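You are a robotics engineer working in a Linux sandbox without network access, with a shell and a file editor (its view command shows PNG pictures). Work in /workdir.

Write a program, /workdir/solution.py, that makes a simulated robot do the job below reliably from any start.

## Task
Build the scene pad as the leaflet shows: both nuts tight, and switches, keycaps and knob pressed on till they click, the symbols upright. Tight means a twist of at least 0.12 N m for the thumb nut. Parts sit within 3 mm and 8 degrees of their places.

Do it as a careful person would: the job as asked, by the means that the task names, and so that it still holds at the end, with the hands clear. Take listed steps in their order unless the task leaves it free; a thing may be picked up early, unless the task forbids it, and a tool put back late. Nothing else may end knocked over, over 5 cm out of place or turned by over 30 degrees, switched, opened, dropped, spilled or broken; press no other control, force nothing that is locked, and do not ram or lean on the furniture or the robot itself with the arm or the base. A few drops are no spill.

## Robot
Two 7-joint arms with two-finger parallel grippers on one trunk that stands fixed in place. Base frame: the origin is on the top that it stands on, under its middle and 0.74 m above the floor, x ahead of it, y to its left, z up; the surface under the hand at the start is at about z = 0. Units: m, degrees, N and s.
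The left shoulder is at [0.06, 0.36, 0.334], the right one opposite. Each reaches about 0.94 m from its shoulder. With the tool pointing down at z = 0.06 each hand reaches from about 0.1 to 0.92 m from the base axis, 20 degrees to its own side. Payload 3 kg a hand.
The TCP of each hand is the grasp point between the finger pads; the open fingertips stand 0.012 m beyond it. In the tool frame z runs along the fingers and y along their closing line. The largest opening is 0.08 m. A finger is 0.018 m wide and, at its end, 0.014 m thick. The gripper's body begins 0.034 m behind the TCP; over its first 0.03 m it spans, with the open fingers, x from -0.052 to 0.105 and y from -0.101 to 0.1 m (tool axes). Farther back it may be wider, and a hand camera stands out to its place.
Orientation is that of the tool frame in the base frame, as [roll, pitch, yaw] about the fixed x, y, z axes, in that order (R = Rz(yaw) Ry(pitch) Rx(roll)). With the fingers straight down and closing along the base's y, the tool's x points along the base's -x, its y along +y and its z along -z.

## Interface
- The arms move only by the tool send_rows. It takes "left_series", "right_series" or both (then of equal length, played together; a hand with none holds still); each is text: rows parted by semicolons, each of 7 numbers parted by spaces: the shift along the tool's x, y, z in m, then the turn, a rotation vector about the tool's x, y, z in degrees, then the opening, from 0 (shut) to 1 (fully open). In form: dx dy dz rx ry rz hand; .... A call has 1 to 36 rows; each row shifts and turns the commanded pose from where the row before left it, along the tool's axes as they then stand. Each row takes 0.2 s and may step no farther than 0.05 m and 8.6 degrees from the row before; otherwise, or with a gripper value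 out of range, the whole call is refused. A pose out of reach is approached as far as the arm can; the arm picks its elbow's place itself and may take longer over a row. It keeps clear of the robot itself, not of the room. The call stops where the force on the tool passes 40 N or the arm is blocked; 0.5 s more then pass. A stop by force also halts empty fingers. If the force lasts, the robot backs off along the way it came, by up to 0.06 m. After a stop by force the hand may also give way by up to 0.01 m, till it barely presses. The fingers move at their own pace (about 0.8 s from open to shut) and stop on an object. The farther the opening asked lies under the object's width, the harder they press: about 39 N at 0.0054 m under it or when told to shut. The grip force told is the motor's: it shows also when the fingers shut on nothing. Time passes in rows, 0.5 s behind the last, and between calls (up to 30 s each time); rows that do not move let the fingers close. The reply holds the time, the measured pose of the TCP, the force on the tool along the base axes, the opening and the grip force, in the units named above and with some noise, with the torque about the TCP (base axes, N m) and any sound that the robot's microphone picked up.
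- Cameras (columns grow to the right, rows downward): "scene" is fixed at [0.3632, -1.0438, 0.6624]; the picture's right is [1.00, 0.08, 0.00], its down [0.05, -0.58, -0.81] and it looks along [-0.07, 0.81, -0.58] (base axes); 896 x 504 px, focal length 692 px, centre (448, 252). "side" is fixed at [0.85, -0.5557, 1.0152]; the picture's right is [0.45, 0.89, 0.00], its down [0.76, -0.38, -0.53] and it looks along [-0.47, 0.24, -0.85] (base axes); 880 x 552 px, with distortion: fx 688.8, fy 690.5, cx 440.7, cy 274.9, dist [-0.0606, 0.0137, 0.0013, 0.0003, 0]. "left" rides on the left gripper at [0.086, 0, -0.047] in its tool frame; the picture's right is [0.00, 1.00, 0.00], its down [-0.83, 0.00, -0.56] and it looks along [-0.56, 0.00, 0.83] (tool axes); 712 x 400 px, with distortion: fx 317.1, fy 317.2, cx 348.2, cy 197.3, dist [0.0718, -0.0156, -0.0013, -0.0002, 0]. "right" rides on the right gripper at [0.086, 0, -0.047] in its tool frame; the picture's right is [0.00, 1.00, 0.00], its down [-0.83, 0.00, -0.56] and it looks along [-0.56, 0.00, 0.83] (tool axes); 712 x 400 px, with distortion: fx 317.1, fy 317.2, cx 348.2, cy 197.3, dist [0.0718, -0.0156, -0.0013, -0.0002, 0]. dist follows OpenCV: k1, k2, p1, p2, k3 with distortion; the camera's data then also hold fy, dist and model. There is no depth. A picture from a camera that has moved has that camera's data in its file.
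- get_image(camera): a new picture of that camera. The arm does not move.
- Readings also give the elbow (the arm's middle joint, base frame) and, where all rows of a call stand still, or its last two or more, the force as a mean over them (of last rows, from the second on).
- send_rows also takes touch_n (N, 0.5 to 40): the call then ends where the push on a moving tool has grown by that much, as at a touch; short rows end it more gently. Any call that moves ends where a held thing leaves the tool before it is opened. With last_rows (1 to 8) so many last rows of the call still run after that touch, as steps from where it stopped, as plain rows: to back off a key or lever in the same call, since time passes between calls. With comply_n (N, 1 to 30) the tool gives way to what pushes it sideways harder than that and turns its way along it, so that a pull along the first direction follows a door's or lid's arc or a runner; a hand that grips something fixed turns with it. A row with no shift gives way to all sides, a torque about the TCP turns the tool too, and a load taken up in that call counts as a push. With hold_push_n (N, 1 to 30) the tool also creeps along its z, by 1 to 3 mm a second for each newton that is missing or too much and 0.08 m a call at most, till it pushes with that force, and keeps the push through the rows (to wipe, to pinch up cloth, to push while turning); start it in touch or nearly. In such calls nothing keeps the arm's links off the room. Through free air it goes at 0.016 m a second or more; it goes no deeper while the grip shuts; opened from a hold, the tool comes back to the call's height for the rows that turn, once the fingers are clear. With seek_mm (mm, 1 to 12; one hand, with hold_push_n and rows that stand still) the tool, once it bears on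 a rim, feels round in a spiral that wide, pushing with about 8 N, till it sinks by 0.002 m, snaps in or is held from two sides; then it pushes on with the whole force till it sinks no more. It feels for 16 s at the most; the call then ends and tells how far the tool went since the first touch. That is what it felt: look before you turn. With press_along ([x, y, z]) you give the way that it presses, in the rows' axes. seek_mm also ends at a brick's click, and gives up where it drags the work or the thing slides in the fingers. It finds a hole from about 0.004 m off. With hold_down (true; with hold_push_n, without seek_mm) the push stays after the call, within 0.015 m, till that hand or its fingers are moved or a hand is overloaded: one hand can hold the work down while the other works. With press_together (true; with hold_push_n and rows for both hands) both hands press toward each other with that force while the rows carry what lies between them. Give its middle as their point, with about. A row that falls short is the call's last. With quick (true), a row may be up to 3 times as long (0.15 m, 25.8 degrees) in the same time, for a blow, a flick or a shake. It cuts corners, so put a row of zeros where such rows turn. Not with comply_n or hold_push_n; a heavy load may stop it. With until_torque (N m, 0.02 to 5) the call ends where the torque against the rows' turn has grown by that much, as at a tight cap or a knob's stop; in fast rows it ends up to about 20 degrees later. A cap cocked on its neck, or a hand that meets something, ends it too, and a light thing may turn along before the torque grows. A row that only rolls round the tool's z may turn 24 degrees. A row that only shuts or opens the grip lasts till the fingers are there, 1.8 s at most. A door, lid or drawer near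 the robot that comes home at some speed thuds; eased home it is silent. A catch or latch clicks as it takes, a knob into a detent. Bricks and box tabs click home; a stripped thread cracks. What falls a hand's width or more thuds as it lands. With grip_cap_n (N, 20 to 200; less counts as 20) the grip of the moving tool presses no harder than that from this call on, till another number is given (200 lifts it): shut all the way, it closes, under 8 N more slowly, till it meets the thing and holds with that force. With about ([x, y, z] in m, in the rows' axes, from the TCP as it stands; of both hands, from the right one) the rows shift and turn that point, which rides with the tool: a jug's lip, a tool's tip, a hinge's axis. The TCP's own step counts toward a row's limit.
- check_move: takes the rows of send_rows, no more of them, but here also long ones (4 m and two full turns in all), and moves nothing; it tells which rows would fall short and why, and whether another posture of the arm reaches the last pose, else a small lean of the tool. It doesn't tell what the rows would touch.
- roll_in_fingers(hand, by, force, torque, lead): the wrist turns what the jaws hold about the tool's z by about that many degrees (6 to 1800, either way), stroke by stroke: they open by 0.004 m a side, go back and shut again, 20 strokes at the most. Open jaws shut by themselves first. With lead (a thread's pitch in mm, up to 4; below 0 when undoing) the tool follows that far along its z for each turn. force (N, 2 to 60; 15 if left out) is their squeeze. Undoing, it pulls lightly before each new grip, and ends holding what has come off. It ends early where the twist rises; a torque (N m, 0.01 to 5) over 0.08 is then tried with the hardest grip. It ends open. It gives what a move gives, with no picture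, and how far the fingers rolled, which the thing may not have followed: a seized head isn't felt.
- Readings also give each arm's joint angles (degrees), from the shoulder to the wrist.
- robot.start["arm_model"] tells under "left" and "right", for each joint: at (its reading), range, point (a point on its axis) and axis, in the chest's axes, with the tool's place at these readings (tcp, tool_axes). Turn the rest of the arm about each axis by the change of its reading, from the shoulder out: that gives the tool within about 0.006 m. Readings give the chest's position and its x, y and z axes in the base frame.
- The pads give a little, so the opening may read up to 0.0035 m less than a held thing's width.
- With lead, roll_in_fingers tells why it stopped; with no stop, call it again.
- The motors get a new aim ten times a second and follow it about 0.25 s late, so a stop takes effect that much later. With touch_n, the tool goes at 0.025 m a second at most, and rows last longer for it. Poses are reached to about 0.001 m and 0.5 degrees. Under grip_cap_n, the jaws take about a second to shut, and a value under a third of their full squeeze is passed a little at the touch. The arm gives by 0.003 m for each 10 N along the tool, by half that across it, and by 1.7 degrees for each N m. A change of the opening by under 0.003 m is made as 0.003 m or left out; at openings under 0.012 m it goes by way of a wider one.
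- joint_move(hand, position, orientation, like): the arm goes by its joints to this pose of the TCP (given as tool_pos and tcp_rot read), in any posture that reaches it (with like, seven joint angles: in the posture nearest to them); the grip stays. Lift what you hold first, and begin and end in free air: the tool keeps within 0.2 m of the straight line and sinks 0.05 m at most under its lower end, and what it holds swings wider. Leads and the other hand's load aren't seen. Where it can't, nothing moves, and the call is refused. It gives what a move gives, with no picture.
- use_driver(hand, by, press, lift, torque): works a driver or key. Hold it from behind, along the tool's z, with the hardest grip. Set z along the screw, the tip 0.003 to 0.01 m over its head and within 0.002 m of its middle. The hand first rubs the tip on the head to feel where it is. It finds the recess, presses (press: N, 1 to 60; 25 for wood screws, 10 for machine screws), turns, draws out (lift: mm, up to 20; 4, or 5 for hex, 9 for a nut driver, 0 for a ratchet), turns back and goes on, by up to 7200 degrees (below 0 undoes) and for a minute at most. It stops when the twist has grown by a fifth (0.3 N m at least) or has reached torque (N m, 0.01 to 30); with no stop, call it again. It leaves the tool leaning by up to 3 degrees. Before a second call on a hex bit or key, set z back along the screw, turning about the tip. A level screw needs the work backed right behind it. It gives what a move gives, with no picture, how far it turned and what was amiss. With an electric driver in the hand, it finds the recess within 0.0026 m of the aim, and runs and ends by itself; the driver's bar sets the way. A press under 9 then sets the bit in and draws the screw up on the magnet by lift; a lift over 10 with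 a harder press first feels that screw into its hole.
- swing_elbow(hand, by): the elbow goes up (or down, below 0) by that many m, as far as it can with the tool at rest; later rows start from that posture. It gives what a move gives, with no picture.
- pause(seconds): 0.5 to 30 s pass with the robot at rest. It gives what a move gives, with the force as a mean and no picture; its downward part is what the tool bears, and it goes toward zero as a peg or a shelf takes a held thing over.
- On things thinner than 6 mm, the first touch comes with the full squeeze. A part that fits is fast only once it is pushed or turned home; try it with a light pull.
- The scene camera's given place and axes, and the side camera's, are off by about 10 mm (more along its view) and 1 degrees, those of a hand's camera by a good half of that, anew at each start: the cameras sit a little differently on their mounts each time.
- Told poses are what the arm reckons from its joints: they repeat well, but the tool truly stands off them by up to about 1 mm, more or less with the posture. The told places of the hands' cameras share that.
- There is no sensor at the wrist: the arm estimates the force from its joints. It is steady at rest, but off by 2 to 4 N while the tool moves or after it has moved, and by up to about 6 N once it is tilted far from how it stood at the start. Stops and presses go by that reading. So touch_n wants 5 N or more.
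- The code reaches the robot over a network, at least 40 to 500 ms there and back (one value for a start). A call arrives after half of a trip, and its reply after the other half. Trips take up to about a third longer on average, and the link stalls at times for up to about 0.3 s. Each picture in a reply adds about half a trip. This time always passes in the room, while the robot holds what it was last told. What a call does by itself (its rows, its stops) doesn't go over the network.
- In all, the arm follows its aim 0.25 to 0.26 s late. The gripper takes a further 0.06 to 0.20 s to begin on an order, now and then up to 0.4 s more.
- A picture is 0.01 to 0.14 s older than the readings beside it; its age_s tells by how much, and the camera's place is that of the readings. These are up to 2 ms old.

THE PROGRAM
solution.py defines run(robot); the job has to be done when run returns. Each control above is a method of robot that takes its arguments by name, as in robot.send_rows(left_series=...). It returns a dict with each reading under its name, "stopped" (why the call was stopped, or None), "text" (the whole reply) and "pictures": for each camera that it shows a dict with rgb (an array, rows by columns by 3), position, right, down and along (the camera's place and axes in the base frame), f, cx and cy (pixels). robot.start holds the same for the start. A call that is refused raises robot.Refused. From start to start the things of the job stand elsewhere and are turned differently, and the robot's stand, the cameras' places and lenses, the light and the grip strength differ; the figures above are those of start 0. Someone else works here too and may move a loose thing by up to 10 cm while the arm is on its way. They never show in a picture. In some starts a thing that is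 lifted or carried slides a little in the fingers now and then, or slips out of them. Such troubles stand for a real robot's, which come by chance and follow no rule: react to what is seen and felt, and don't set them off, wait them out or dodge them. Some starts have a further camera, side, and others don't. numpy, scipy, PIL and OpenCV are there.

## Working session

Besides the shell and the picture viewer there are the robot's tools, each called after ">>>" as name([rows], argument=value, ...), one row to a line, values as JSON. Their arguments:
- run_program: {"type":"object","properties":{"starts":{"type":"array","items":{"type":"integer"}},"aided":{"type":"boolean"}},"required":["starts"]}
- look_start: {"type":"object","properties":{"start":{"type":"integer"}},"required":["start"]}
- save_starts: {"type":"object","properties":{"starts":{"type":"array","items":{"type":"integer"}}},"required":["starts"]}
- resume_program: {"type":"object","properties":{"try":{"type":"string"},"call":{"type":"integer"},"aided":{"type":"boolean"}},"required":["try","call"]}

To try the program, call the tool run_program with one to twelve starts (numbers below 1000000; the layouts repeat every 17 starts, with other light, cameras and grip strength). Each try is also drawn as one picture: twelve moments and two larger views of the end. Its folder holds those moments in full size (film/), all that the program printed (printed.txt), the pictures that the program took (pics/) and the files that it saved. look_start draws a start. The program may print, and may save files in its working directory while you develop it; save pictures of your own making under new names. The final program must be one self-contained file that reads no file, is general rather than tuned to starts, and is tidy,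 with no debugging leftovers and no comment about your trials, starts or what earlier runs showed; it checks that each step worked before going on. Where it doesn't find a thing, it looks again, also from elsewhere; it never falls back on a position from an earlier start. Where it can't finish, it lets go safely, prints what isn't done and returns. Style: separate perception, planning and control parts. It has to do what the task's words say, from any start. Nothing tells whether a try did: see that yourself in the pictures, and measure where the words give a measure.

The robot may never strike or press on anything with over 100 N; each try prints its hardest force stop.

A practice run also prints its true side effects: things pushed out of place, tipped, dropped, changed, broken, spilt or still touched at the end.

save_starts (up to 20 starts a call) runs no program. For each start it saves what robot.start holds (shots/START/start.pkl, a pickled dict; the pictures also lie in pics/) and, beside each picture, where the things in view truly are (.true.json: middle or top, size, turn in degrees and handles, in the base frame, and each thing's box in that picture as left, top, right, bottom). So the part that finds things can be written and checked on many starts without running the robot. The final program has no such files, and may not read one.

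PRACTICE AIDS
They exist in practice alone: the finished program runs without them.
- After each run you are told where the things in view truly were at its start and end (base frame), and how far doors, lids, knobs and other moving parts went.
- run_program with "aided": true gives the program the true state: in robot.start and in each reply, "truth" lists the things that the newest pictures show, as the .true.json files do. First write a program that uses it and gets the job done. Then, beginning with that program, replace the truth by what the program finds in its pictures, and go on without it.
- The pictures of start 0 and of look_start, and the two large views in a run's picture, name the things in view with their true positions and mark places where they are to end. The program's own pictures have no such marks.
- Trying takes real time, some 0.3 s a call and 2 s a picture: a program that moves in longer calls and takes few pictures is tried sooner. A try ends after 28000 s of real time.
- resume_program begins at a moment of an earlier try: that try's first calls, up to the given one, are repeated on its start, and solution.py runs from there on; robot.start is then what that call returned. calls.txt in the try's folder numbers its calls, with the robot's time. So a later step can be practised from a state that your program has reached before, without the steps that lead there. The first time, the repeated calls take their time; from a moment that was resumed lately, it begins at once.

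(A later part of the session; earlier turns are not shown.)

```bash
cd /workdir; cat src/c_watch.py src/f_grasp.py
```

```text
PAD_BOX = np.array([176, 76, 16]) * MM
LOOK_ALIKES = {"nut": ["pause"], "pause": ["nut"], "knob": ["stop"], "stop": ["knob"], "switch": ["record"],
               "record": ["switch"]}


class Bench:
    """What is known about the table: the pad, the leaflet, the loose parts and the ground not yet searched."""

    def __init__(self, leaflet, pad):
        self.leaflet, self.pad = leaflet, pad
        self.mounted = []
        self.sheets = {"board": None, "plate": None}        # those that lie loose, with their poses once seen
        self.rest = None                                    # where the plate lay on its rails
        self.blobs = []
        self.suspect = None                                 # where something went missing
        self.search_anew()

    def search_anew(self):
        cells = ground((0, 0), 0.52, 0.04).reshape(-1, 3)
        cells = apply(self.pad, cells[(np.abs(cells[:, 1]) < 0.34) & (np.abs(cells[:, :2]) > (0.12, 0.07)).any(1)])
        x, y, _ = apply(inv(self.leaflet), cells).T
        self.unseen = cells[(np.abs(x) > LEAFLET_WIDTH / 2 + 0.03) | (y < -0.03)] * [1, 1, 0]

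    def note(self, view):
        """Replaces what was known by what the view shows, as far as it shows it well."""
        eye = place_of(view.camera)
        view = view.without(box_corners(self.pad, PAD_BOX), box_corners(self.pad, (0.155, 0.05, 0.04)))
        self.note_sheets(view)
        for pose in self.sheets.values():
            if pose is not None:
                view.hide(box_corners(pose, (*SHEET, PLATE_THICK), 2 * MM))

        def shown(places):
            around = np.reshape(places, (-1, 1, 3)) + square(36, z=8)
            near = (np.abs(around - eye)[..., :2] < min(1.5 * eye[2], 0.33)).all((1, 2))
            return near & view.plan(np.ones(view.hidden.shape, np.uint8), around).all(1)

        fresh = blobs(view)
        kept = []
        for old in self.blobs:
            twins = [k for k, new in enumerate(fresh) if norm(new.place - old.place) < 0.018]
            if twins and fresh[twins[0]].distance > 1.3 * old.distance:
                fresh[twins[0]] = old
            elif not twins and not shown(old.place)[0]:
                kept.append(old)
        self.blobs = kept + fresh
        if len(self.unseen):
            self.unseen = self.unseen[~shown(self.unseen)]

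    def note_sheets(self, view):
        eye = place_of(view.camera)
        for name in self.sheets:
            if eye[2] > 0.2:
                stencil = sheet_stencil(SHEET_COLOURS[name], 10)
                pose, score = best_match([view], stencil, eye, min(1.6 * eye[2], 0.7), 5 * MM, range(0, 180, 6))
                if score > 0.75:
                    self.sheets[name] = raised(pose, 8 * MM)

    def leads(self, kind):
        """Rough poses at which such a part may lie, the likeliest first."""
        if kind.name in SHEET_COLOURS:
            return [pose for pose in [self.sheets.get(kind.name)] if pose is not None]
        nearest_first = sorted(self.blobs, key=lambda blob: norm(blob.place - place_of(self.pad)))
        return [frame(blob.place) for name in [kind.name] + LOOK_ALIKES.get(kind.name, [])
                for blob in nearest_first if blob.name == name]

    def next_to_search(self):
        """The unseen place nearest to the suspect one, or else to the pad; it then counts as searched."""
        middle = place_of(self.pad) if self.suspect is None else self.suspect
        place = self.unseen[norm(self.unseen - middle, axis=1).argmin()]
        self.unseen = self.unseen[norm(self.unseen - place, axis=1) > 0.06]
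        return place

    def taken(self, kind, pose):
        self.blobs = [blob for blob in self.blobs if apart(frame(blob.place), pose) > 0.015]
        self.sheets.pop(kind.name, None)
        self.suspect = None
        if kind is PLATE and self.rest is None and pose[2, 3] > 8 * MM:
            self.rest = pose

    def laid_down(self, kind, pose):
        if kind.name in SHEET_COLOURS:
            self.sheets[kind.name] = pose
        else:
            self.blobs.append(Blob(place_of(pose) * [1, 1, 0], kind.name, 0.2))

    def dropped(self, kind, place):
        """A part fell near this place: the search starts there."""
        if kind.name in SHEET_COLOURS:
            self.sheets[kind.name] = None
        self.search_anew()
        self.suspect = place * [1, 1, 0]

    def clutter(self, but=None):
        """Balls that stand for what lies on the table, without the part at the given pose."""
        balls = [(*blob.place[:2], 0.006, 0.0125) for blob in self.blobs
                 if but is None or norm(blob.place[:2] - but[:2, 3]) > 0.015]
        for pose, size, height in [(self.pad, PAD_BOX, 0.005), (self.pad, (0.16, 0.05), 0.032)] + [
                (pose, SHEET, 0.0) for pose in self.sheets.values()
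                if pose is not None and (but is None or apart(pose, but) > 0.03)]:
            places = np.meshgrid(*(np.linspace(-0.5, 0.5, count) * (side - 0.018) for side, count in zip(size, (12, 4))))
            balls += [(*apply(pose, (x, y, height)), 0.01) for x, y in zip(*map(np.ravel, places))]
        if self.rest is not None:
            balls += [(*apply(self.rest, (x, y, -0.006)), 0.007) for x in (-0.045, 0.045)
                      for y in np.arange(-0.135, 0.04, 0.01)]
        return np.array(balls)

    @property
    def top(self):
        """The edges and the stencil of the pad as far as it is built."""
        if len(self.mounted) >= 2:
            return partial(built_edges, self.mounted), sheet_stencil("orange", PLATE_Z / MM)
        if self.mounted:
            return covered_base_edges, sheet_stencil("green", DECK_Z / MM)
        return base_edges, BASE_STENCIL

    def track_pad(self, views, wide=False):
        """Measures the pad anew, since it slides easily. Tells whether it was found."""
        edges, stencil = self.top
        guess = level(*place_of(self.pad), yaw_of(self.pad))
        if wide:
            yaws = yaw_of(guess) + np.arange(-60, 61, 4)
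            guess = best_match(views, stencil, place_of(guess), 0.25, 3 * MM, yaws)[0]
        for reaches, needed in (((5, 3, 2, 1.5), 0.7), ((20, 15, 10, 7, 5, 3, 2, 1.5), 0.5)):
            sighting = settle(edges, views, guess, (4 * MM, 4 * MM, 1.5 * MM, 0.3, 0.3, 3), reaches)
            if sighting.support > needed and sighting.count > 24:
                self.pad = sighting.pose
                return True
        return False


# ------------------------------------------------------------------------------------------------------
# Where to look from, and how to take and set down a part
# ------------------------------------------------------------------------------------------------------

MOUNT = frame((0.086, 0, -0.047), Rotation.from_euler("xyz", (-34.2, 0, 90), degrees=True).as_matrix())
TIPS_TO_TOOL = DOWN @ shift(z=-FINGERTIP)
EASY = 90                                                   # a plan that costs less needs no alternative
HOVER = 0.085                                               # height of the TCP over a place of work


def finger_corners(gap):
    """Corners of the two fingers in the tool frame."""
    profile = ((0, FINGERTIP), (0.0145, FINGERTIP), (0.028, -0.03), (0, -0.035))
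    return [np.array([(x, way * (gap / 2 + y), z) for x in (-0.0095, 0.0095) for y, z in profile]) for way in (1, -1)]


def looking(point, yaw, lean, distance):
    """The tool pose from which the camera sees the point in its middle, leaning from the vertical toward the yaw."""
    camera = level(*point, yaw) @ DOWN @ turn("y", 34.2 - lean) @ frame(rotation=MOUNT[:3, :3]) @ shift(z=-distance)
    return camera @ inv(MOUNT)


def hovering(kind, tool):
    """The pose, back along the fingers, at which the hand travels to and from a place of work."""
    height = HOVER + 0.01 * (kind is BOARD or kind is PLATE) + 0.08 * max(0.0, -tool[2, 0])
    return tool @ shift(z=(height - tool[2, 3]) / min(tool[2, 2], -0.5))


def tips_of(tool):
    return apply(tool, (0, 0, FINGERTIP))


def lowest_tip(tool):
    return apply(tool, [(x, 0, FINGERTIP) for x in (-0.009, 0.009)])[:, 2].min()


def opening_for(kind, grip=np.eye(4)):
    """The opening that leaves room round the part, which may lie nearer to one finger."""
    return min(FULL_OPENING, kind.width + 0.012 + (0 if kind.name in SHEET_COLOURS else 2 * abs(inv(grip)[1, 3])))


def load_of(kind, held):
    """Balls for a part that has this pose in the tool frame; small parts vanish between the fingers."""
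    if kind.name not in SHEET_COLOURS:
        return NO_LOAD
    places = [(x, y, 0) for x in np.linspace(-0.07, 0.07, 8) for y in (-0.019, 0.019)]
    return np.c_[apply(held, places), np.full(len(places), 0.014)]


def fingers_clear(tool, opening, clutter):
    """Whether the open fingers can come straight down to this pose."""
    tips = tool @ shift(z=FINGERTIP)
    x, y, z = apply(inv(level(*place_of(tips), yaw_of(tips))), clutter[:, :3]).T
    lean = 0.016 * abs(tool[2, 0])
    gaps = np.hypot(np.maximum(np.abs(x) - 0.009 - lean, 0), np.maximum(np.abs(y) - opening / 2 - 0.016, 0))
    return bool(((gaps > clutter[:, 3]) | (z + clutter[:, 3] < -0.3 * MM) | (z - clutter[:, 3] > 0.03)).all())


def leaning_grips(kind, tilts, short, sweep):
    """Grips with the hand leaning back, the fingers that far short of the part's middle, and the part that far
    to one side, from where the closing finger sweeps it in."""
    if kind.name in SHEET_COLOURS:
        return [raised(grip, 0.009 * abs(np.sin(np.radians(tilt)))) @ turn("y", tilt) @ TIPS_TO_TOOL
                for grip in kind.grips for tilt in tilts if not short and not sweep]
    skews = (0, 15) if kind.turns == 12 else (0, -12, 12) if short else (0, -22, 22)
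    yaws = range(0, 360, 3) if sweep else [yaw_of(grip) + skew for grip in kind.grips for skew in skews]
    tools = [turn("z", yaw) @ shift(np.sign(tilt) * short, side) @ turn("y", tilt) @ TIPS_TO_TOOL
             for yaw in yaws for tilt in tilts for side in {-sweep, sweep}]
    return [raised(tool, 0.7 * MM - lowest_tip(tool)) for tool in tools]


# The leaning grips, the surest first: the tilts, how far short the fingers stay and how far they sweep.
LAST_RESORTS = [((0,), 0, 0), ((-12, 15), 0, 0), ((-19, 28), 0, 0), ((-6, -12), 5 * MM, 0), ((-25, 40), 0, 0),
                ((-6, -19, -25), 4 * MM, 0), ((-25,), 0, 26 * MM), ((-6, -12, -19), 8 * MM, 0),
                ((-25,), 4 * MM, 26 * MM), ((-25,), 7 * MM, 26 * MM)]

# How to move a part: the arm, the tool's pose on the part, and the part's pose at its goal.
Plan = namedtuple("Plan", "cost arm grip goal")


class Planner:
    def __init__(self, room, bench):
        self.room, self.bench = room, bench

    def outlook(self, arms, point, distance, yaws=range(0, 360, 45), leans=(18, 34.2, 48)):
        """The arm and posture that see the point most easily, or None. Earlier arms are preferred."""
        self.room.clutter = self.bench.clutter()
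        options = []
        for rank, arm in enumerate(arms):
            for yaw, lean in itertools.product(yaws, leans):
                tool = looking(point, yaw, lean, distance)
                q, cost = self.room.posture(arm, tool)
                if q is not None and self._sees(arm, q, point):
                    options.append((cost + 25 * rank + 0.4 * abs(lean - 30), arm, q))
            if options and min(option[0] for option in options) < 30:
                break
        return min(options, key=lambda option: option[0])[1:] if options else None

    def _sees(self, arm, q, point):
        line = np.linspace(place_of(arm.chain.tool(q) @ MOUNT), point, 20)
        on_leaflet = ((line @ self.room.leaflet[:, :3].T + self.room.leaflet[:, 3]).max(1) < 0.01).any()
        return not on_leaflet and ball_gaps(np.c_[line, np.zeros(20)][None], self.room.in_the_way(arm, q))[0] > 0.012

    def calibration_postures(self, arm):
        """Over the base: one posture with the hand rolled all round, and two off to the sides."""
        self.room.clutter = None

        def over(x, height):
            options = [self.room.posture(arm, self.bench.pad @ level(x, 0, height, yaw) @ DOWN) for yaw in range(0, 360, 45)]
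            return min(options, key=lambda option: option[1])[0]

        middle = over(0, 0.13)
        rolled = [] if middle is None else [np.r_[middle[:6], roll] for roll in (85, 0, -85, -170)]
        postures = rolled + [q for q in (over(-0.06, 0.19), over(0.06, 0.19)) if q is not None]
        return [q for q in postures if self.room.clearance(arm, q)[0] > 0]

    def easiest(self, arm, tools):
        return min(tools, key=lambda tool: self._reach(arm, None, tool))

    def _reach(self, arm, kind, tool, load=NO_LOAD):
        return self.room.posture(arm, hovering(kind, tool), tool, load)[1]

    def _takes(self, arms, kind, part, grips):
        """Plans, as yet without a goal, for each way to take the part."""
        self.room.clutter = self.bench.clutter(but=part)
        obstacles = np.concatenate([self.room.clutter, MAST_BALLS] + [arm.chain.foot for arm in arms])
        grips = [grip for grip in grips if self.room.has_room(part @ grip)
                 and fingers_clear(part @ grip, opening_for(kind, grip), obstacles)]
        plans = []
        for (rank, arm), grip in itertools.product(enumerate(arms), grips[::1 + len(grips) // 40]):
            skew = 0 if kind.turns == 12 else min(25, abs(wrap(yaw_of(grip), 90)))
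            plans.append(Plan(self._reach(arm, kind, part @ grip) + 12 * rank + skew, arm, grip, None))
        return sorted((plan for plan in plans if np.isfinite(plan.cost)), key=lambda plan: plan.cost)

    def _deliveries(self, kind, takes, goals, fits, weight=1):
        known, plans = {}, []
        for take, goal in itertools.product(takes, goals):
            tool = goal @ take.grip
            key = (take.arm.side, *np.round(tool[:3].ravel(), 3))
            if key not in known:
                known[key] = self._reach(take.arm, kind, tool, load_of(kind, inv(take.grip))) if fits(tool) else np.inf
            plans.append(take._replace(cost=take.cost + weight * known[key], goal=goal))
        return sorted((plan for plan in plans if np.isfinite(plan.cost)), key=lambda plan: plan.cost)

    def to_seat(self, arms, part, seat):
        """Plans that take the part straight to its seat, with the goal in the pad's frame."""
        kind, pad = seat.kind, self.bench.pad
        takes = self._takes(arms, kind, part, [grip @ TIPS_TO_TOOL for grip in kind.grips])
        self.room.clutter = None
        goals = [pad @ seat.pose @ turn("z", 360 * k / kind.turns) for k in range(kind.turns)]
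        between_rows = kind.name not in ("board", "plate", "nut")
        plans = self._deliveries(kind, takes, goals, lambda tool: not between_rows or abs(tool[:3, 1] @ pad[:3, 1]) > 0.99, 2)
        return [plan._replace(goal=inv(pad) @ plan.goal) for plan in plans]

    def free_spots(self, kind, but=None):
        """Places of bare table near the pad that both arms reach easily, the best first."""
        spots = apply(self.bench.pad, ground((0, 0), 0.24, 0.02).reshape(-1, 3) * [1, 0.75, 1])
        spots = spots[(spots @ self.room.leaflet[:, :3].T + self.room.leaflet[:, 3]).max(1) > 0.06]
        clutter = self.bench.clutter(but)
        room = (cdist(spots[:, :2], clutter[:, :2]) - clutter[:, 3]).min(1) - norm(kind.size[:2]) / 2
        reaches = cdist(spots[:, :2], [SHOULDER[:2], SHOULDER[:2] * (1, -1)])
        strain = np.abs(reaches - np.clip(reaches, 0.36, 0.66)).sum(1) + np.maximum(0, 0.25 - norm(spots, axis=1))
        merit = 4 * np.minimum(room, 0.035) - strain - 0.15 * norm(spots - place_of(self.bench.pad), axis=1)
        return spots[np.argsort(-merit)[:min(6, (room > 0.01).sum())]] * [1, 1, 0]

    def aside(self, kind, takes, part=None):
        """Plans that bring a part, taken in one of these ways, to a free spot."""
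        self.room.clutter = self.bench.clutter(but=part)
        for spot in self.free_spots(kind, part) if takes else []:
            goals = [level(*spot, yaw_of(self.bench.pad) + yaw) for yaw in range(0, 360, 90)]
            plans = self._deliveries(kind, takes, goals, lambda tool: fingers_clear(tool, opening_for(kind), self.room.clutter))
            if plans:
                return plans
        return []

    def out_of_corner(self, arms, kind, part):
        """Plans that move a part which is hard to get at to a free spot, with the hand leaning if need be."""
        plans = []
        for rank, resort in enumerate(LAST_RESORTS):
            takes = self._takes(arms, kind, part, leaning_grips(kind, *resort))
            plans += [plan._replace(cost=plan.cost + 4 * rank) for plan in self.aside(kind, takes[:4], part)]
            if any(plan.cost < EASY + 4 * rank for plan in plans):
                break
        return sorted(plans, key=lambda plan: plan.cost)
```

```bash
cd /workdir; cat src/d_kin.py src/e_room.py; cat dev/x_log.py dev/cl.sh dev/lib.py dev/show.py dev/t_fit.py dev/v.py
```

```text
# ======================================================================================================
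# Planning: the arms' kinematics and the room around them
# ======================================================================================================

def beads(start, end, radius, count):
    return [(*point, radius) for point in np.linspace(start, end, count)]


SHOULDER = np.array([0.06, -0.36, 0.334])                   # of the right arm; the left is its mirror image
UPPER_ARM, FOREARM = np.array([0.0825, 0, 0.316]), np.array([-0.0825, 0, 0.384])
WRIST_OFFSET, WRIST_TO_TCP = 0.088, 0.207
MIRROR = np.diag([1.0, -1, 1, 1])

# Balls (x, y, z, radius) that fill each link, in the frame of the joint that moves it.
LINK_BALLS = [np.array(balls) for balls in (
    beads((0, 0, -0.19), (0, 0, -0.13), 0.056, 3) + beads((0, -0.02, -0.09), (0, -0.07, 0), 0.057, 3),
    beads((0, 0, 0), (0, 0.07, 0), 0.057, 3) + beads((0, 0.03, 0.07), (0, 0, 0.18), 0.057, 3),
    beads((0, 0, 0.22), (0.0825, 0.055, 0.316), 0.056, 4),
    beads((0, 0, 0), (0, -0.055, 0), 0.055, 2) + beads((-0.04, -0.03, 0.05), (-0.0825, 0, 0.11), 0.056, 2),
    beads((0, 0, -0.24), (0, 0.015, -0.19), 0.055, 2) + beads((0, 0.055, -0.15), (0, 0.09, -0.06), 0.032, 4)
    + [(0, 0.08, 0, 0.05), (0, 0.045, 0, 0.05)],
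    [(0, 0, 0, 0.048), (-0.044, 0, -0.005, 0.045)] + beads((-0.088, 0, -0.035), (-0.088, 0, 0.03), 0.046, 3),
)]
HAND_BALLS = np.array(
    beads((0, -0.08, -0.055), (0, 0.08, -0.055), 0.025, 7) + beads((0, -0.075, -0.08), (0, 0.075, -0.08), 0.028, 6)
    + beads((0, -0.075, -0.125), (0, 0.075, -0.125), 0.022, 2) + beads((0, 0, -0.115), (0, 0, -0.15), 0.045, 2)
    + beads((-0.046, -0.012, -0.051), (-0.046, 0.012, -0.051), 0.008, 2) + [(-0.034, 0, -0.066, 0.019)]
    + [(0.06, 0, -0.08, 0.012), (0.092, 0, -0.06, 0.022)]
    + beads((0.099, -0.015, -0.04), (0.099, 0.015, -0.04), 0.007, 2)
    + beads((0, -0.025, -0.022), (0, 0.025, -0.022), 0.014, 3) + beads((0, -0.018, 0), (0, 0.018, 0), 0.012, 3))
FINGER_BALLS = 6                                            # the last of the hand's
FOOT_BALLS = np.array(
    beads((0, 0, 0.02), (0, 0, 0.1), 0.066, 3) + beads((-0.05, 0, 0.05), (-0.09, 0, 0.045), 0.07, 2)
    + beads((0, -0.075, 0), (-0.135, -0.05, 0), 0.02, 6) + beads((0, 0.075, 0), (-0.135, 0.05, 0), 0.02, 6)
) + [*SHOULDER[:2], 0, 0]
MAST_BALLS = np.array(
    beads((0, 0, 0.005), (0, 0, 0.04), 0.052, 2) + beads((0.04, 0, 0.085), (-0.11, 0, 0.085), 0.032, 6)
    + beads((-0.005, 0, 0.11), (-0.17, 0, 0.85), 0.027, 22) + [(-0.17, 0, 0.85, 0.15)])
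NO_LOAD = np.zeros((0, 4))
PERCH = np.array([47.0, -20, 0, 70, 0, 152, 0])             # high over the shoulder; the camera overlooks the table
FIRST_BALL = np.cumsum([0] + [len(balls) for balls in LINK_BALLS + [HAND_BALLS]])


class Chain:
    """Forward and closed-form inverse kinematics of one arm, for many postures at once."""

    def __init__(self, side, ranges):
        self.mirror = MIRROR if side == "left" else np.eye(4)
        self.low, self.high = np.array(ranges, float).T
        self.foot = FOOT_BALLS * np.diag(self.mirror)

    def _links(self, q):
        steps = (frame(SHOULDER) @ turn("z", q[..., 0]), turn("y", q[..., 1]), turn("z", q[..., 2]),
                 frame(UPPER_ARM) @ turn("y", q[..., 3]), frame(FOREARM) @ turn("z", q[..., 4]),
                 turn("y", q[..., 5]), shift(-WRIST_OFFSET, 0, WRIST_TO_TCP) @ turn("z", q[..., 6]))
        return list(itertools.accumulate(steps, np.matmul))

    def tool(self, q):
        return self.mirror @ self._links(np.asarray(q, float))[-1] @ self.mirror

    def balls(self, q, load=NO_LOAD):
        """The balls of the links, the hand and its load, in that order: postures x balls x 4."""
        links = self._links(np.atleast_2d(q))
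        sets = LINK_BALLS + [np.r_[HAND_BALLS, load * np.diag(self.mirror)]]
        middles = np.concatenate([balls[:, :3] @ link[:, :3, :3].transpose(0, 2, 1) + link[:, None, :3, 3]
                                  for link, balls in zip(links, sets)], 1)
        radii = np.broadcast_to(np.concatenate(sets)[:, 3:], middles.shape[:2] + (1,))
        return np.concatenate([middles, radii], 2) * np.diag(self.mirror)

    def slack(self, q):
        """Degrees to the nearest end of any joint's range."""
        return np.minimum(q - self.low, self.high - q).min(-1)

    def postures(self, pose, step=4.0):
        """All postures that reach the pose, sampled along the last joint."""
        q7 = np.tile(np.arange(self.low[6], self.high[6], step), 4)
        wrist_way, shoulder_way = np.repeat([[1, 1, -1, -1], [1, -1, 1, -1]], len(q7) // 4, axis=1)
        wrist = self.mirror @ pose @ self.mirror @ turn("z", -q7) @ shift(WRIST_OFFSET, 0, -WRIST_TO_TCP)
        back = np.einsum("nji,nj->ni", wrist[:, :3, :3], SHOULDER - wrist[:, :3, 3])
        upper, fore = norm(UPPER_ARM), norm(FOREARM)
        with np.errstate(invalid="ignore"):
            bend = np.arccos(((back ** 2).sum(1) - upper ** 2 - fore ** 2) / (2 * upper * fore))
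            q4 = np.degrees(bend + np.arccos(UPPER_ARM @ FOREARM / (upper * fore)))
            wanted = -FOREARM - turn("y", -q4)[:, :3, :3] @ UPPER_ARM
            swing = np.arccos(wanted[:, 2] / np.hypot(back[:, 0], back[:, 2]))
        q6 = np.degrees(wrist_way * swing - np.arctan2(back[:, 0], back[:, 2]))
        seen = np.einsum("nij,nj->ni", turn("y", q6)[:, :3, :3], back)
        q5 = np.degrees(np.arctan2(0, wanted[:, 0]) - np.arctan2(seen[:, 1], seen[:, 0]))
        r = wrist @ turn("y", -q6) @ turn("z", -q5) @ turn("y", -q4)
        q1 = np.degrees(np.arctan2(shoulder_way * r[:, 1, 2], shoulder_way * r[:, 0, 2]))
        q2 = np.degrees(shoulder_way * np.arccos(np.clip(r[:, 2, 2], -1, 1)))
        q3 = np.degrees(np.arctan2(shoulder_way * r[:, 2, 1], -shoulder_way * r[:, 2, 0]))
        q = np.c_[wrap(q1), q2, wrap(q3), q4, wrap(q5), wrap(q6 - 90) + 90, q7]
        return q[self.slack(q) > 0]

    def follow(self, q, pose):
        """The posture that small joint steps reach from q when the tool is led to the pose."""
        q = np.array(q, float)
        for _ in range(25):
            tools = self.tool(q + np.r_[np.zeros((1, 7)), 0.01 * np.eye(7)])
            misses = inv(tools) @ pose
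            misses = np.c_[misses[:, :3, 3] / 0.004, Rotation.from_matrix(misses[:, :3, :3]).as_rotvec(degrees=True)]
            if norm(misses[0]) < 0.02:
                return q
            slope = (misses[0] - misses[1:]).T / 0.01
            for _ in range(2):
                step = slope.T @ np.linalg.solve(slope @ slope.T + 1e-3 * np.eye(6), misses[0])
                slope = slope * np.where(step > 0, q < self.high - 3, q > self.low + 3)
            q = np.clip(q + step * min(1.0, 8 / (np.abs(step).max() + 1e-9)), self.low + 2, self.high - 2)
        return None


def ball_gaps(balls, others):
    """Smallest gap for each posture between its balls and the others, which stand still or move with it."""
    if others.ndim == 2:
        distances = cdist(balls[..., :3].reshape(-1, 3), others[:, :3]).reshape(*balls.shape[:2], -1)
    else:
        distances = norm(balls[:, :, None, :3] - others[:, None, :, :3], axis=-1)
    return (distances - balls[:, :, None, 3] - others[..., None, :, 3]).min((1, 2))


TRAVEL_FLOOR = 0.055
BERTH = 0.035                                               # the robot keeps its hands that far from itself
ELBOW_ROOM = 0.17                                           # what any arm needs round its shoulder to turn
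JOINT_WEIGHTS = np.array([1, 1.5, 1, 1, 0.7, 0.7, 0.2])


class Room:
    """Where the arms may go.

    At first they stay high and over the ground that the robot covered at the start. Once the leaflet is found,
    they keep off it and in front of its back, where a wall may be.
    """

    def __init__(self, arms):
        self.arms, self.leaflet, self.clutter = arms, None, None
        self.at_start = np.r_[self.robot_balls(), [[*SHOULDER * (1, way, 1), ELBOW_ROOM] for way in (1, -1)]]
        self.fence = self._fence(turn("z", np.arange(0, 360, 10.0))[:, :3, 0], 0.02)

    def _fence(self, normals, slack):
        return np.c_[normals, (self.at_start[:, :3] @ normals.T + self.at_start[:, 3:]).max(0) + slack]

    def robot_balls(self, without=None):
        """The mast and the arms. Once the room is furnished, the arm that doesn't work waits on its perch."""
        resting = without is not None and self.leaflet is not None
        return np.concatenate([MAST_BALLS] + [np.r_[arm.chain.foot, arm.chain.balls(PERCH if resting else arm.q)[0]]
                                              for arm in self.arms if arm is not without])

    def in_the_way(self, arm, q):
        """The balls of the robot that can hide the table from this arm's camera."""
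        return np.r_[self.robot_balls(without=arm), arm.chain.foot, arm.chain.balls(q)[0, :FIRST_BALL[6]]]

    def furnish(self, leaflet, backward):
        corners = leaflet_corners(leaflet)
        self.leaflet = ConvexHull(corners).equations
        self.fence = self._fence(backward[None], 0.0)
        self.fence[0, 3] = max(self.fence[0, 3], (corners @ backward).max() - 0.02)

    def clearance(self, arm, q, load=NO_LOAD, at_work=False):
        """For each posture, the smallest gap that is left beyond the margins; below zero it isn't safe.

        The arm travels high over the clutter and well away from the robot; at work it may come close to both.
        """
        balls = arm.chain.balls(q, load)
        middles, radii, heights = balls[..., :3], balls[..., 3], balls[..., 2] - balls[..., 3]
        _, shoulder, _, elbow, forearm, wrist, hand, held = FIRST_BALL
        other, berth = self.robot_balls(without=arm), BERTH + (0.0 if at_work else 0.006)
        gaps = [((self.fence[:, 3] - middles @ self.fence[:, :3].T).min(2) - radii).min(1),
                ball_gaps(balls[:, shoulder:], other[:len(MAST_BALLS)]) - (0.0 if at_work else 0.012),
                ball_gaps(balls[:, shoulder:], other[len(MAST_BALLS):]) - berth,
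                ball_gaps(balls[:, forearm:], arm.chain.foot) - berth,
                ball_gaps(balls[:, forearm + 2:], balls[:, :shoulder]) - berth,
                ball_gaps(balls[:, wrist:], balls[:, shoulder:elbow - 2]) - berth * 0.7,
                ball_gaps(balls[:, hand:], balls[:, elbow:wrist - 2]),
                heights[:, shoulder:hand].min(1) - TRAVEL_FLOOR]
        if self.leaflet is not None:
            gaps.append(((middles @ self.leaflet[:, :3].T + self.leaflet[:, 3]).max(2) - radii).min(1) - 0.015)
        if not at_work:
            gaps.append(heights[:, forearm:].min(1) - (LEAFLET_HEIGHT + 0.03 if self.leaflet is None else TRAVEL_FLOOR))
        elif self.clutter is not None:
            body = slice(hand, held - FINGER_BALLS)
            gaps += [heights[:, body].min(1) - 0.002, ball_gaps(balls[:, body], self.clutter) - 0.002]
        return np.min(gaps, 0)

    def awkwardness(self, arm, q, load=NO_LOAD, at_work=False):
        """A cost for each posture: infinite if it isn't safe, low with the elbow up, a straight wrist and room."""
        q = np.atleast_2d(q)
        clearance, slack = self.clearance(arm, q, load, at_work), arm.chain.slack(q)
        cost = (0.3 * np.abs(q[:, 2]) + 0.4 * np.maximum(0, np.abs(q[:, 4]) - 45) + np.maximum(0, q[:, 3] - 160)
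                + 3 * np.maximum(0, 8 - slack) + 2000 * np.maximum(0, 0.012 - clearance))
        return np.where((clearance > 0) & (slack > 1.5), cost, np.inf)

    def posture(self, arm, hover, work=None, load=NO_LOAD):
        """The best posture to travel to at the hovering pose, from which the tool can go on to work; and its cost."""
        above, below = arm.chain.postures(hover), arm.chain.postures(hover if work is None else work)
        if not len(above) or not len(below):
            return None, np.inf
        costs = self.awkwardness(arm, above, load)
        if work is not None:
            leaps = cdist(above, below, "chebyshev")
            onward = self.awkwardness(arm, below, load, True) + np.where(leaps < 60, np.maximum(0, leaps - 25), np.inf)
            costs = np.maximum(costs, onward.min(1))
        costs += 0.04 * np.abs(above - arm.q).sum(1)
        return (above[costs.argmin()], costs.min()) if np.isfinite(costs.min()) else (None, np.inf)

    def has_room(self, tool):
        """Whether any hand could work at this pose, whatever its arm's posture."""
        body = np.c_[apply(tool, HAND_BALLS[:, :3]), HAND_BALLS[:, 3]][None, :-FINGER_BALLS]
        return min(ball_gaps(body, MAST_BALLS)[0], *(ball_gaps(body, arm.chain.foot)[0] - BERTH for arm in self.arms),
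                   ball_gaps(body, self.clutter)[0]) > 0

    def straight_way(self, arm, goal, load):
        """Tool poses that lead gently along a straight line to the goal posture; None if the arm can't follow it."""
        tools = arm.chain.tool(np.linspace(arm.q, goal, 30))
        start, end = tools[[0, -1]]
        yaw = np.diff(np.unwrap([yaw_of(tool) for tool in tools], period=360)).sum()
        lean = [frame(rotation=pose[:3, :3]) for pose in (start, turn("z", -yaw) @ end)]
        count = int(max(norm(place_of(end) - place_of(start)) / 0.024, (abs(yaw) + norm(untwist(inv(lean[0]) @ lean[1]))) / 8))
        poses = [frame(place_of(start) + share * (place_of(end) - place_of(start))) @ turn("z", share * yaw) @ blend(*lean, share)
                 for share in np.linspace(0, 1, count + 2)]
        postures = [arm.q]
        for pose in poses[1:]:
            postures.append(arm.chain.follow(postures[-1], pose))
            if postures[-1] is None:
                return None
        self.clutter = None
        if (self.clearance(arm, np.array(postures[1:]), load, True) > 0).all() and np.abs(postures[-1] - goal).max() < 70:
            return poses

    def routes(self, arm, goal, load, dice):
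        """Yields lists of postures that lead to the goal along free, straight joint paths, shortest first."""
        start = arm.q
        needed = min(0.0, self.clearance(arm, start, load)[0] - 2 * MM)

        def free(a, b):
            postures = np.linspace(a, b, int(np.abs(b - a).max() / 2.5) + 2)
            least = np.minimum(0, needed + np.abs(postures - start).max(1) * 0.5 * MM)
            return all((self.clearance(arm, postures[::stride], load) >= least[::stride]).all()
                       for stride in (6, 1))

        def length(*way):
            return sum(norm((b - a) * JOINT_WEIGHTS) for a, b in zip(way, way[1:]))

        if free(start, goal):
            yield [goal]
        vias = start + dice.uniform(0, 1, (500, 1)) * (goal - start)
        vias += dice.normal(size=vias.shape) * dice.uniform(5, 40, (500, 1))
        vias = vias[(arm.chain.slack(vias) > 4) & (self.clearance(arm, vias, load) > 5 * MM)]
        from_start, to_goal = [], []
        for via in sorted(vias, key=lambda via: length(start, via, goal))[:150]:
            ends = free(start, via), free(via, goal)
            if all(ends):
                yield [via, goal]
            elif any(ends):
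                (from_start if ends[0] else to_goal).append(via)
        for a, b in sorted(itertools.product(from_start, to_goal), key=lambda pair: length(start, *pair, goal))[:300]:
            if free(a, b):
                yield [a, b, goal]


def legs(chain, start, end):
    """Splits a straight joint path till the tool keeps near the straight line, and not far under it, on each leg."""
    places = chain.tool(np.linspace(start, end, 9))[:, :3, 3]
    astray = norm(places - np.linspace(places[0], places[-1], 9), axis=1).max()
    if astray < 0.14 and places[:, 2].min() > places[[0, -1], 2].min() - 0.035:
        return [end]
    middle = (start + end) / 2
    return legs(chain, start, middle) + legs(chain, middle, end)

import pickle, builtins, time
np.set_printoptions(precision=3, suppress=True, linewidth=170)
_LOG = open('log.txt', 'w'); PICS = []
def note(*a): builtins.print(*a, file=_LOG, flush=True)
_call = Link.call
Link.count = 0
def _logged(self, name, **k):
    t = self.readings['time_s']
    try: r = _call(self, name, **k)
    except self.robot.Refused as e:
        note('   REFUSED', name, str(e)[:100], np.round(k.get('like', []))); raise
    Link.count += 1
    if name == 'get_image':
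        self.last = r; return r
    side = k.get('hand') or ('left' if 'left_series' in k else 'right')
    lines = [l for l in r['text'].split('\n') if not l.startswith(('left_', 'right_', 'time_s', 'chest', 'head', 'stops so', 'right joints allow', 'left joints allow'))]
    opts = {a: b for a, b in k.items() if a not in ('hand', 'position', 'orientation', 'like', 'left_series', 'right_series')}
    what = 'joint' if name == 'joint_move' else '%d rows' % (k[side + '_series'].count(';') + 1) if name == 'send_rows' else name
    extra = ' dq %s' % np.round(np.array(r[side + '_joint angles']) - k['like']).astype(int).tolist() if 'like' in k else ''
    note('   #%d %.1f %s %s %s' % (Link.count, r['time_s'], side[0], what, opts or ''), np.round(np.array(r[side + '_tool_pos']) * 1e3, 1).tolist(), r[side + '_tcp_rot'], 'q', np.round(r[side + '_joint angles']).astype(int).tolist(), extra, 'F', r[side + '_force'], 'Mz %.2f gap %.1f' % (r[side + '_moment'][2], r[side + '_finger_gap'] * 1e3), ' / '.join(l[:230] for l in lines).replace("; the commanded pose now lies on the row's line, as far along as the tool got", ''))
    return r
Link.call = _logged
_look = Arm.look
def _looked(self):
    v = _look(self); r = self.link.last
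    pic = dict(r['pictures'][self.side]); pic['rgb'] = cv2.imencode('.png', pic['rgb'])[1]
    PICS.append(dict(n=Link.count, side=self.side, pic=pic, fix=self.camera_fix, gap=self.gap, readings={k: x for k, x in self.link.readings.items() if k not in ('pictures', 'text', 'truth')}, truth=r.get('truth')))
    v.number = len(PICS) - 1
    note('   #%d picture %d' % (Link.count, v.number))
    return v
Arm.look = _looked
def save(): pickle.dump(PICS, open('log.pkl', 'wb'))

_depth = [0]
def _short(x):
    if isinstance(x, np.ndarray) and x.shape == (4, 4): return fmt(x)
    if isinstance(x, Sighting): return '%s %.2f/%d' % (fmt(x.pose), x.support, x.count)
    if isinstance(x, Kind): return x.name
    if isinstance(x, Seat): return x.label
    if isinstance(x, Arm): return x.side
    if isinstance(x, Plan): return 'Plan(%.0f %s %s)' % (x.cost, x.arm.side[0], fmt(x.grip))
    if isinstance(x, View): return 'view%d' % getattr(x, 'number', -1)
    if isinstance(x, (list, tuple)): return '(' + ', '.join(_short(y) for y in x[:3]) + (' ..%d' % len(x) if len(x) > 3 else '') + ')'
    if isinstance(x, float): return '%.4f' % x
    if callable(x): return getattr(x, '__name__', None) or x.func.__name__ + ' ' + ' '.join(a for a in x.args if isinstance(a, str))
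    return str(x)[:60].replace('\n', '')
def _wrap(owner, name, before=True, after=True):
    f = getattr(owner, name)
    def g(self, *a, **k):
        if before: note('>', name, _short(a), k or '')
        t = time.process_time()
        try: r = f(self, *a, **k)
        except Setback as e:
            if before and not hasattr(e, 'told'): e.told = 1; note('! SETBACK in', name, e)
            raise
        if after and (r is not None or not before): note('<', name, _short(r), '%.1fs' % (time.process_time() - t))
        return r
    setattr(owner, name, g)
for _n in 'get_bearings calibrate feel_deck examine find take set_down put_aside insert screw_tight press_top is_home mount recover turn_over inspect'.split():
    if hasattr(Job, _n): _wrap(Job, _n)
for _n in 'to_seat aside out_of_corner outlook'.split(): _wrap(Planner, _n, False)
for _n in 'touch press screw'.split(): _wrap(Arm, _n, False)
_wrap(Bench, 'next_to_search', False)
FITS = []; _settle = settle; _quiet = [0]
def settle(shape, views, guess, *a, **k):
    s = _settle(shape, views, guess, *a, **k)
    if not _quiet[0]:
        import sys
        who = sys._getframe(1).f_code.co_name
        FITS.append(dict(who=who, shape=_short(shape), views=[getattr(v, 'number', -1) for v in views], guess=guess, pose=s.pose, support=s.support))
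        note('  fit', who, _short(shape), [getattr(v, 'number', -1) for v in views], _short(s), 'moved', fmt(inv(guess) @ s.pose), *(['in hand', fmt(inv(views[0].tool) @ s.pose)] if 'hold' in who else []))
    return s
_discover = discover
def discover(kind, view, rough):
    _quiet[0] = 1; s = _discover(kind, view, rough); _quiet[0] = 0
    FITS.append(dict(who='discover', shape=kind.name + '_edges', views=[view.number], guess=rough, pose=s.pose, support=s.support))
    note('  discover', kind.name, view.number, _short(s), 'from', fmt(rough)); return s
_cfb = camera_fix_and_base
def camera_fix_and_base(views, guess):
    r = _cfb(views, guess); note('  camera', _short(r)); return r
_run = run
def save(): pickle.dump(PICS, open('log.pkl', 'wb')); pickle.dump(FITS, open('fits.pkl', 'wb'))
def run(robot):
    try: _run(robot)
    except Exception:
        import traceback; note(traceback.format_exc()); builtins.print(traceback.format_exc()[-600:])
    finally: save()
#!/bin/bash
# cl.sh RUN : the log with shortened lines
grep -v "picture [0-9]*$" /workdir/runs/$1/log.txt | sed -E 's/ dq \[[^]]*\]//; s/stopped in row/STOP/; s/ \((left|right) hand\): the force on the tool changed by as much as was asked//; s/ -?0\.00 -?0\.00 / /g; s/\{.grip_cap_n.: 40\}/grip/; s/, / /g; s/  +/ /g' | cut -c1-${2:-200}
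"""exec's the source modules into one namespace for offline work"""
import glob, pickle, sys, time
for _f in sorted(glob.glob('/workdir/src/*.py')) + ['/workdir/dev/show.py']:
    exec(compile(open(_f).read(), _f, 'exec'))
np.set_printoptions(precision=3, suppress=True, linewidth=170)
def load(run):
    out = []
    for l in pickle.load(open(f'/workdir/runs/{run}/log.pkl', 'rb')):
        pic = dict(l['pic'])
        if pic['rgb'].ndim < 3: pic['rgb'] = cv2.imdecode(pic['rgb'], 1)
        v = View(pic, l['fix']); v.tool = v.told @ inv(MOUNT); v.info = l; v.side = l.get('side') or l.get('hand')
        for finger in finger_corners(l['gap']): v.hide(apply(v.tool, finger))
        if 'readings' in l:
            class A: pass
            v.arms = []
            for s in SIDES:
                a = A(); a.side = s; a.chain = Chain(s, RANGES); a.q = np.array(l['readings'][s + '_joint angles']); v.arms.append(a)
        out.append(v)
    return out
RANGES = [[-164, 164], [-99, 99], [-164, 164], [6, 174], [-164, 164], [-33, 179], [-209, 119]]


def overlay(v, pose, shape, scale=4, pad=15, box=None):
    T = inv(v.camera) @ pose
    e = moved(T, shape(place_of(inv(T))))
    shown, uv, n = in_picture(v, e)
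    h, w = v.rgb.shape[:2]
    if not len(uv): return v.rgb.astype(np.uint8)
    a = np.clip(uv.min(0) - pad, 0, [w - 2, h - 2]).astype(int); b = np.clip(uv.max(0) + pad, 2, [w, h]).astype(int)
    if box: a, b = np.array(box[:2]), np.array(box[2:])
    im = cv2.resize(v.rgb[a[1]:b[1], a[0]:b[0]], None, fx=scale, fy=scale, interpolation=cv2.INTER_CUBIC).clip(0, 255).astype(np.uint8)
    off, g = trace(v, uv, n, e.hue[shown], 1.5)
    for p, o, s in zip((uv - a + 0.5) * scale - 0.5, off, g):
        cv2.circle(im, tuple(np.round(p).astype(int)), 1, (0, 255, 255) if s > FAINT and abs(o) < 0.6 else (255, 0, 255), -1)
    return im


def contact_sheet(ims, name, cols=4):
    h = max(i.shape[0] for i in ims); w = max(i.shape[1] for i in ims)
    W = np.zeros((h * ((len(ims) + cols - 1) // cols), w * cols, 3), np.uint8)
    for j, i in enumerate(ims): W[j // cols * h:j // cols * h + i.shape[0], j % cols * w:j % cols * w + i.shape[1]] = i
    cv2.imwrite(name, W[..., ::-1])


def rectified(v, T, x0, x1, y0, y1, res, step):
    X, Y = np.meshgrid(np.arange(x0, x1, res), np.arange(y1, y0, -res))
    im = v.sample(v.project(apply(T, np.stack([X, Y, 0 * X], -1)))).astype(np.uint8)
    if step:
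        o = im.copy()
        for x in np.arange(np.ceil(x0 / step) * step, x1, step):
            u = int(round((x - x0) / res)); cv2.line(o, (u, 0), (u, im.shape[0]), (0, 255, 255), 1); cv2.putText(im, '%d' % round(x * 1e3), (u + 1, 10), 0, 0.33, (255, 255, 0))
        for y in np.arange(np.ceil(y0 / step) * step, y1, step):
            u = int(round((y1 - y) / res)); cv2.line(o, (0, u), (im.shape[1], u), (0, 255, 255), 1); cv2.putText(im, '%d' % round(y * 1e3), (1, u - 1), 0, 0.33, (255, 255, 0))
        im = cv2.addWeighted(im, 0.75, o, 0.25, 0)
    return im


def fmt(T):
    r = Rotation.from_matrix(T[:3, :3]).as_euler('xyz', degrees=True)
    return '[%.2f %.2f %.2f | %.2f %.2f %.2f]' % (*T[:3, 3] * 1e3, *r)
exec(open('/workdir/dev/lib.py').read())
def refit(make, theta, items, steps=0.1, rounds=4, spreads=(1*MM,1*MM,0.5*MM,0.1,0.1,2)):
    """items: [view, pose, spreads]; joint least squares by alternation with pose elimination"""
    theta=np.array(theta,float)
    for reach in (3,2.5,2,1.5,1.5)[:rounds+1]:
        A=np.zeros((len(theta),)*2); b=np.zeros(len(theta)); sup=[]
        for it in items:
            v,pose=it[:2]; sp=np.array(it[2] if len(it)>2 else spreads)
            s=settle(partial(make,theta),[v],pose,sp,(reach,reach)); sup.append(s.support); T=inv(v.camera)@s.pose; eye=place_of(inv(T))
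            e=make(theta,eye); shown,px,n=in_picture(v,moved(T,e)); off,st=trace(v,px,n,e.hue[shown],reach); ok=st>FAINT
            J=[]
            for k in range(len(theta)):
                e2=make(theta+1e-4*np.eye(len(theta))[k],eye)
                J.append(((v.pixels(apply(T,e2.at[shown]))-px)*n).sum(1)/1e-4 if len(e2.at)==len(e.at) else 0*off)
            P=[((v.pixels(apply(T@twist(1e-4*sp*np.eye(6)[k]),e.at[shown]))-px)*n).sum(1)/1e-4 for k in range(6)]
            w=np.sqrt(4/(1+(off/(0.3*reach))**2))*ok
            J=np.array(J).T*w[:,None]; P=np.array(P).T*w[:,None]; r=off*w
            K=np.eye(len(r))-P@np.linalg.solve(P.T@P+np.eye(6),P.T)
            A+=J.T@K@J; b+=J.T@K@r; it[3:]=[s] if len(it)>2 else []
            if len(it)==2: it+= [sp,s]
        theta+=np.linalg.solve(A+np.eye(len(theta))*4,b)
        print(theta.round(2),'support %.2f'%np.mean(sup),np.round(sup,2))
    print('sd',np.sqrt(np.diag(np.linalg.inv(A+np.eye(len(theta))*0.01))).round(2))
    return theta
def show_items(shape,items,name='/workdir/tmp/a.png',cols=6,scale=3):
    ims=[]
    for it in items:
        v,pose=it[0],it[-1].pose
        c=v.project(place_of(pose)+[0,0,0.008]).astype(int); r=44
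        ims.append(overlay(v,pose,shape,scale,box=(max(c[0]-r,0),max(c[1]-r,0),c[0]+r,min(c[1]+r,400))))
    contact_sheet(ims,name,cols)
exec(open('/workdir/dev/lib.py').read())
V=load(sys.argv[1]); ims=[]
for n in map(int,sys.argv[2:]):
    im=V[n].rgb.astype(np.uint8).copy(); cv2.putText(im,str(n),(5,20),0,0.7,(255,255,0),2); ims.append(im)
    T=V[n].info.get('truth')
contact_sheet(ims,'/workdir/tmp/v.png',2)
```

```bash
cd /workdir; for s in 0 2 4 8; do echo == $s; cat runs/031_start$s/printed.txt | head -20; grep -c "" runs/031_start$s/log.txt; done; bash dev/cl.sh 031_start4 | grep -n "^> mount\|SETBACK\|< press\|force on the tool passed" | cut -c1-150
```

```text
== 0
setback: the pad wasn't seen
setback: no knob was found
setback: no knob was found
setback: no knob was found
stopped: no knob was found
2506
== 2
setback: the nut isn't where it was
setback: the nut slipped out of the fingers
setback: the nut doesn't sit well in the fingers
setback: no nut was found
setback: no nut was found
stopped: no nut was found
1090
== 4
setback: the fingers met something at the plate
setback: the fingers met something at the plate
setback: the nut doesn't sit well in the fingers
setback: the switch isn't where it was
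setback: the play cap didn't go in
setback: the play cap didn't go in
setback: the play cap didn't go in
stopped: the play cap didn't go in
1946
== 8
setback: the board slipped out of the fingers
setback: no board was found
setback: no board was found
stopped: no board was found
674
52:> mount (board) 
102:< press (False 0.0286) 0.0s
110:> mount (plate) 
128:! SETBACK in take the fingers met something at the plate
131:> mount (plate) 
149:! SETBACK in take the fingers met something at the plate
152:> mount (plate) 
191:< press (False 0.0294) 0.0s
199:> mount (left nut) 
312:> mount (right nut) 
351:! SETBACK in take the nut doesn't sit well in the fingers
363:> mount (right nut) 
425:> mount (record switch) 
530:< press (True 0.0431) 0.0s
531:< press_top (True -0.0006) 0.0s
538:> mount (play switch) 
615: #364 910.2 l 3 rows [292.3 -225.9 45.9] [179.8 -0.4 -89.9] q [56 40 12 108 -13 34 -193] F [-2.8 -1.6 4.4] Mz 0.01 gap 0.0 STOP 2 (left hand): the
617:< press (False 0.0462) 0.0s
618:< press_top (False 0.0023) 0.1s
625:> mount (pause switch) 
724: #423 996.5 l 3 rows [293.1 -251.7 43.6] [-179.9 -0.5 89.8] q [66 42 3 101 -4 37 -19] F [-0.8 0.2 0.4] Mz -0.19 gap 0.0 heard: snap / STOP 1 (left
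726:< press (True 0.0442) 0.0s
727:< press_top (True 0.0000) 0.1s
735:> mount (stop switch) 
760:! SETBACK in take the switch isn't where it was
763:> mount (stop switch) 
874:< press (True 0.0437) 0.0s
875:< press_top (True -0.0006) 0.0s
882:> mount (plus switch) 
1000:< press (True 0.0434) 0.0s
1001:< press_top (True -0.0012) 0.0s
1008:> mount (minus switch) 
1128:< press (True 0.0434) 0.0s
1129:< press_top (True -0.0008) 0.0s
1136:> mount (record cap) 
1232:< press (False 0.0339) 0.1s
1252: #716 1442.8 l 3 rows [293.3 -204.1 51.2] [-179.6 -0.4 90.1] q [78 36 -10 112 12 33 -30] F [-0.6 -0.2 1.0] Mz -0.15 gap 0.0 STOP 2 (left hand): t
1254:< press (False 0.0520) 0.1s
1255:< press_top (False 0.0008) 0.1s
1262:> mount (play cap) 
1442:! SETBACK in insert the play cap didn't go in
1454:> mount (play cap) 
1599:! SETBACK in insert the play cap didn't go in
1611:> mount (play cap) 
1744:! SETBACK in insert the play cap didn't go in
```

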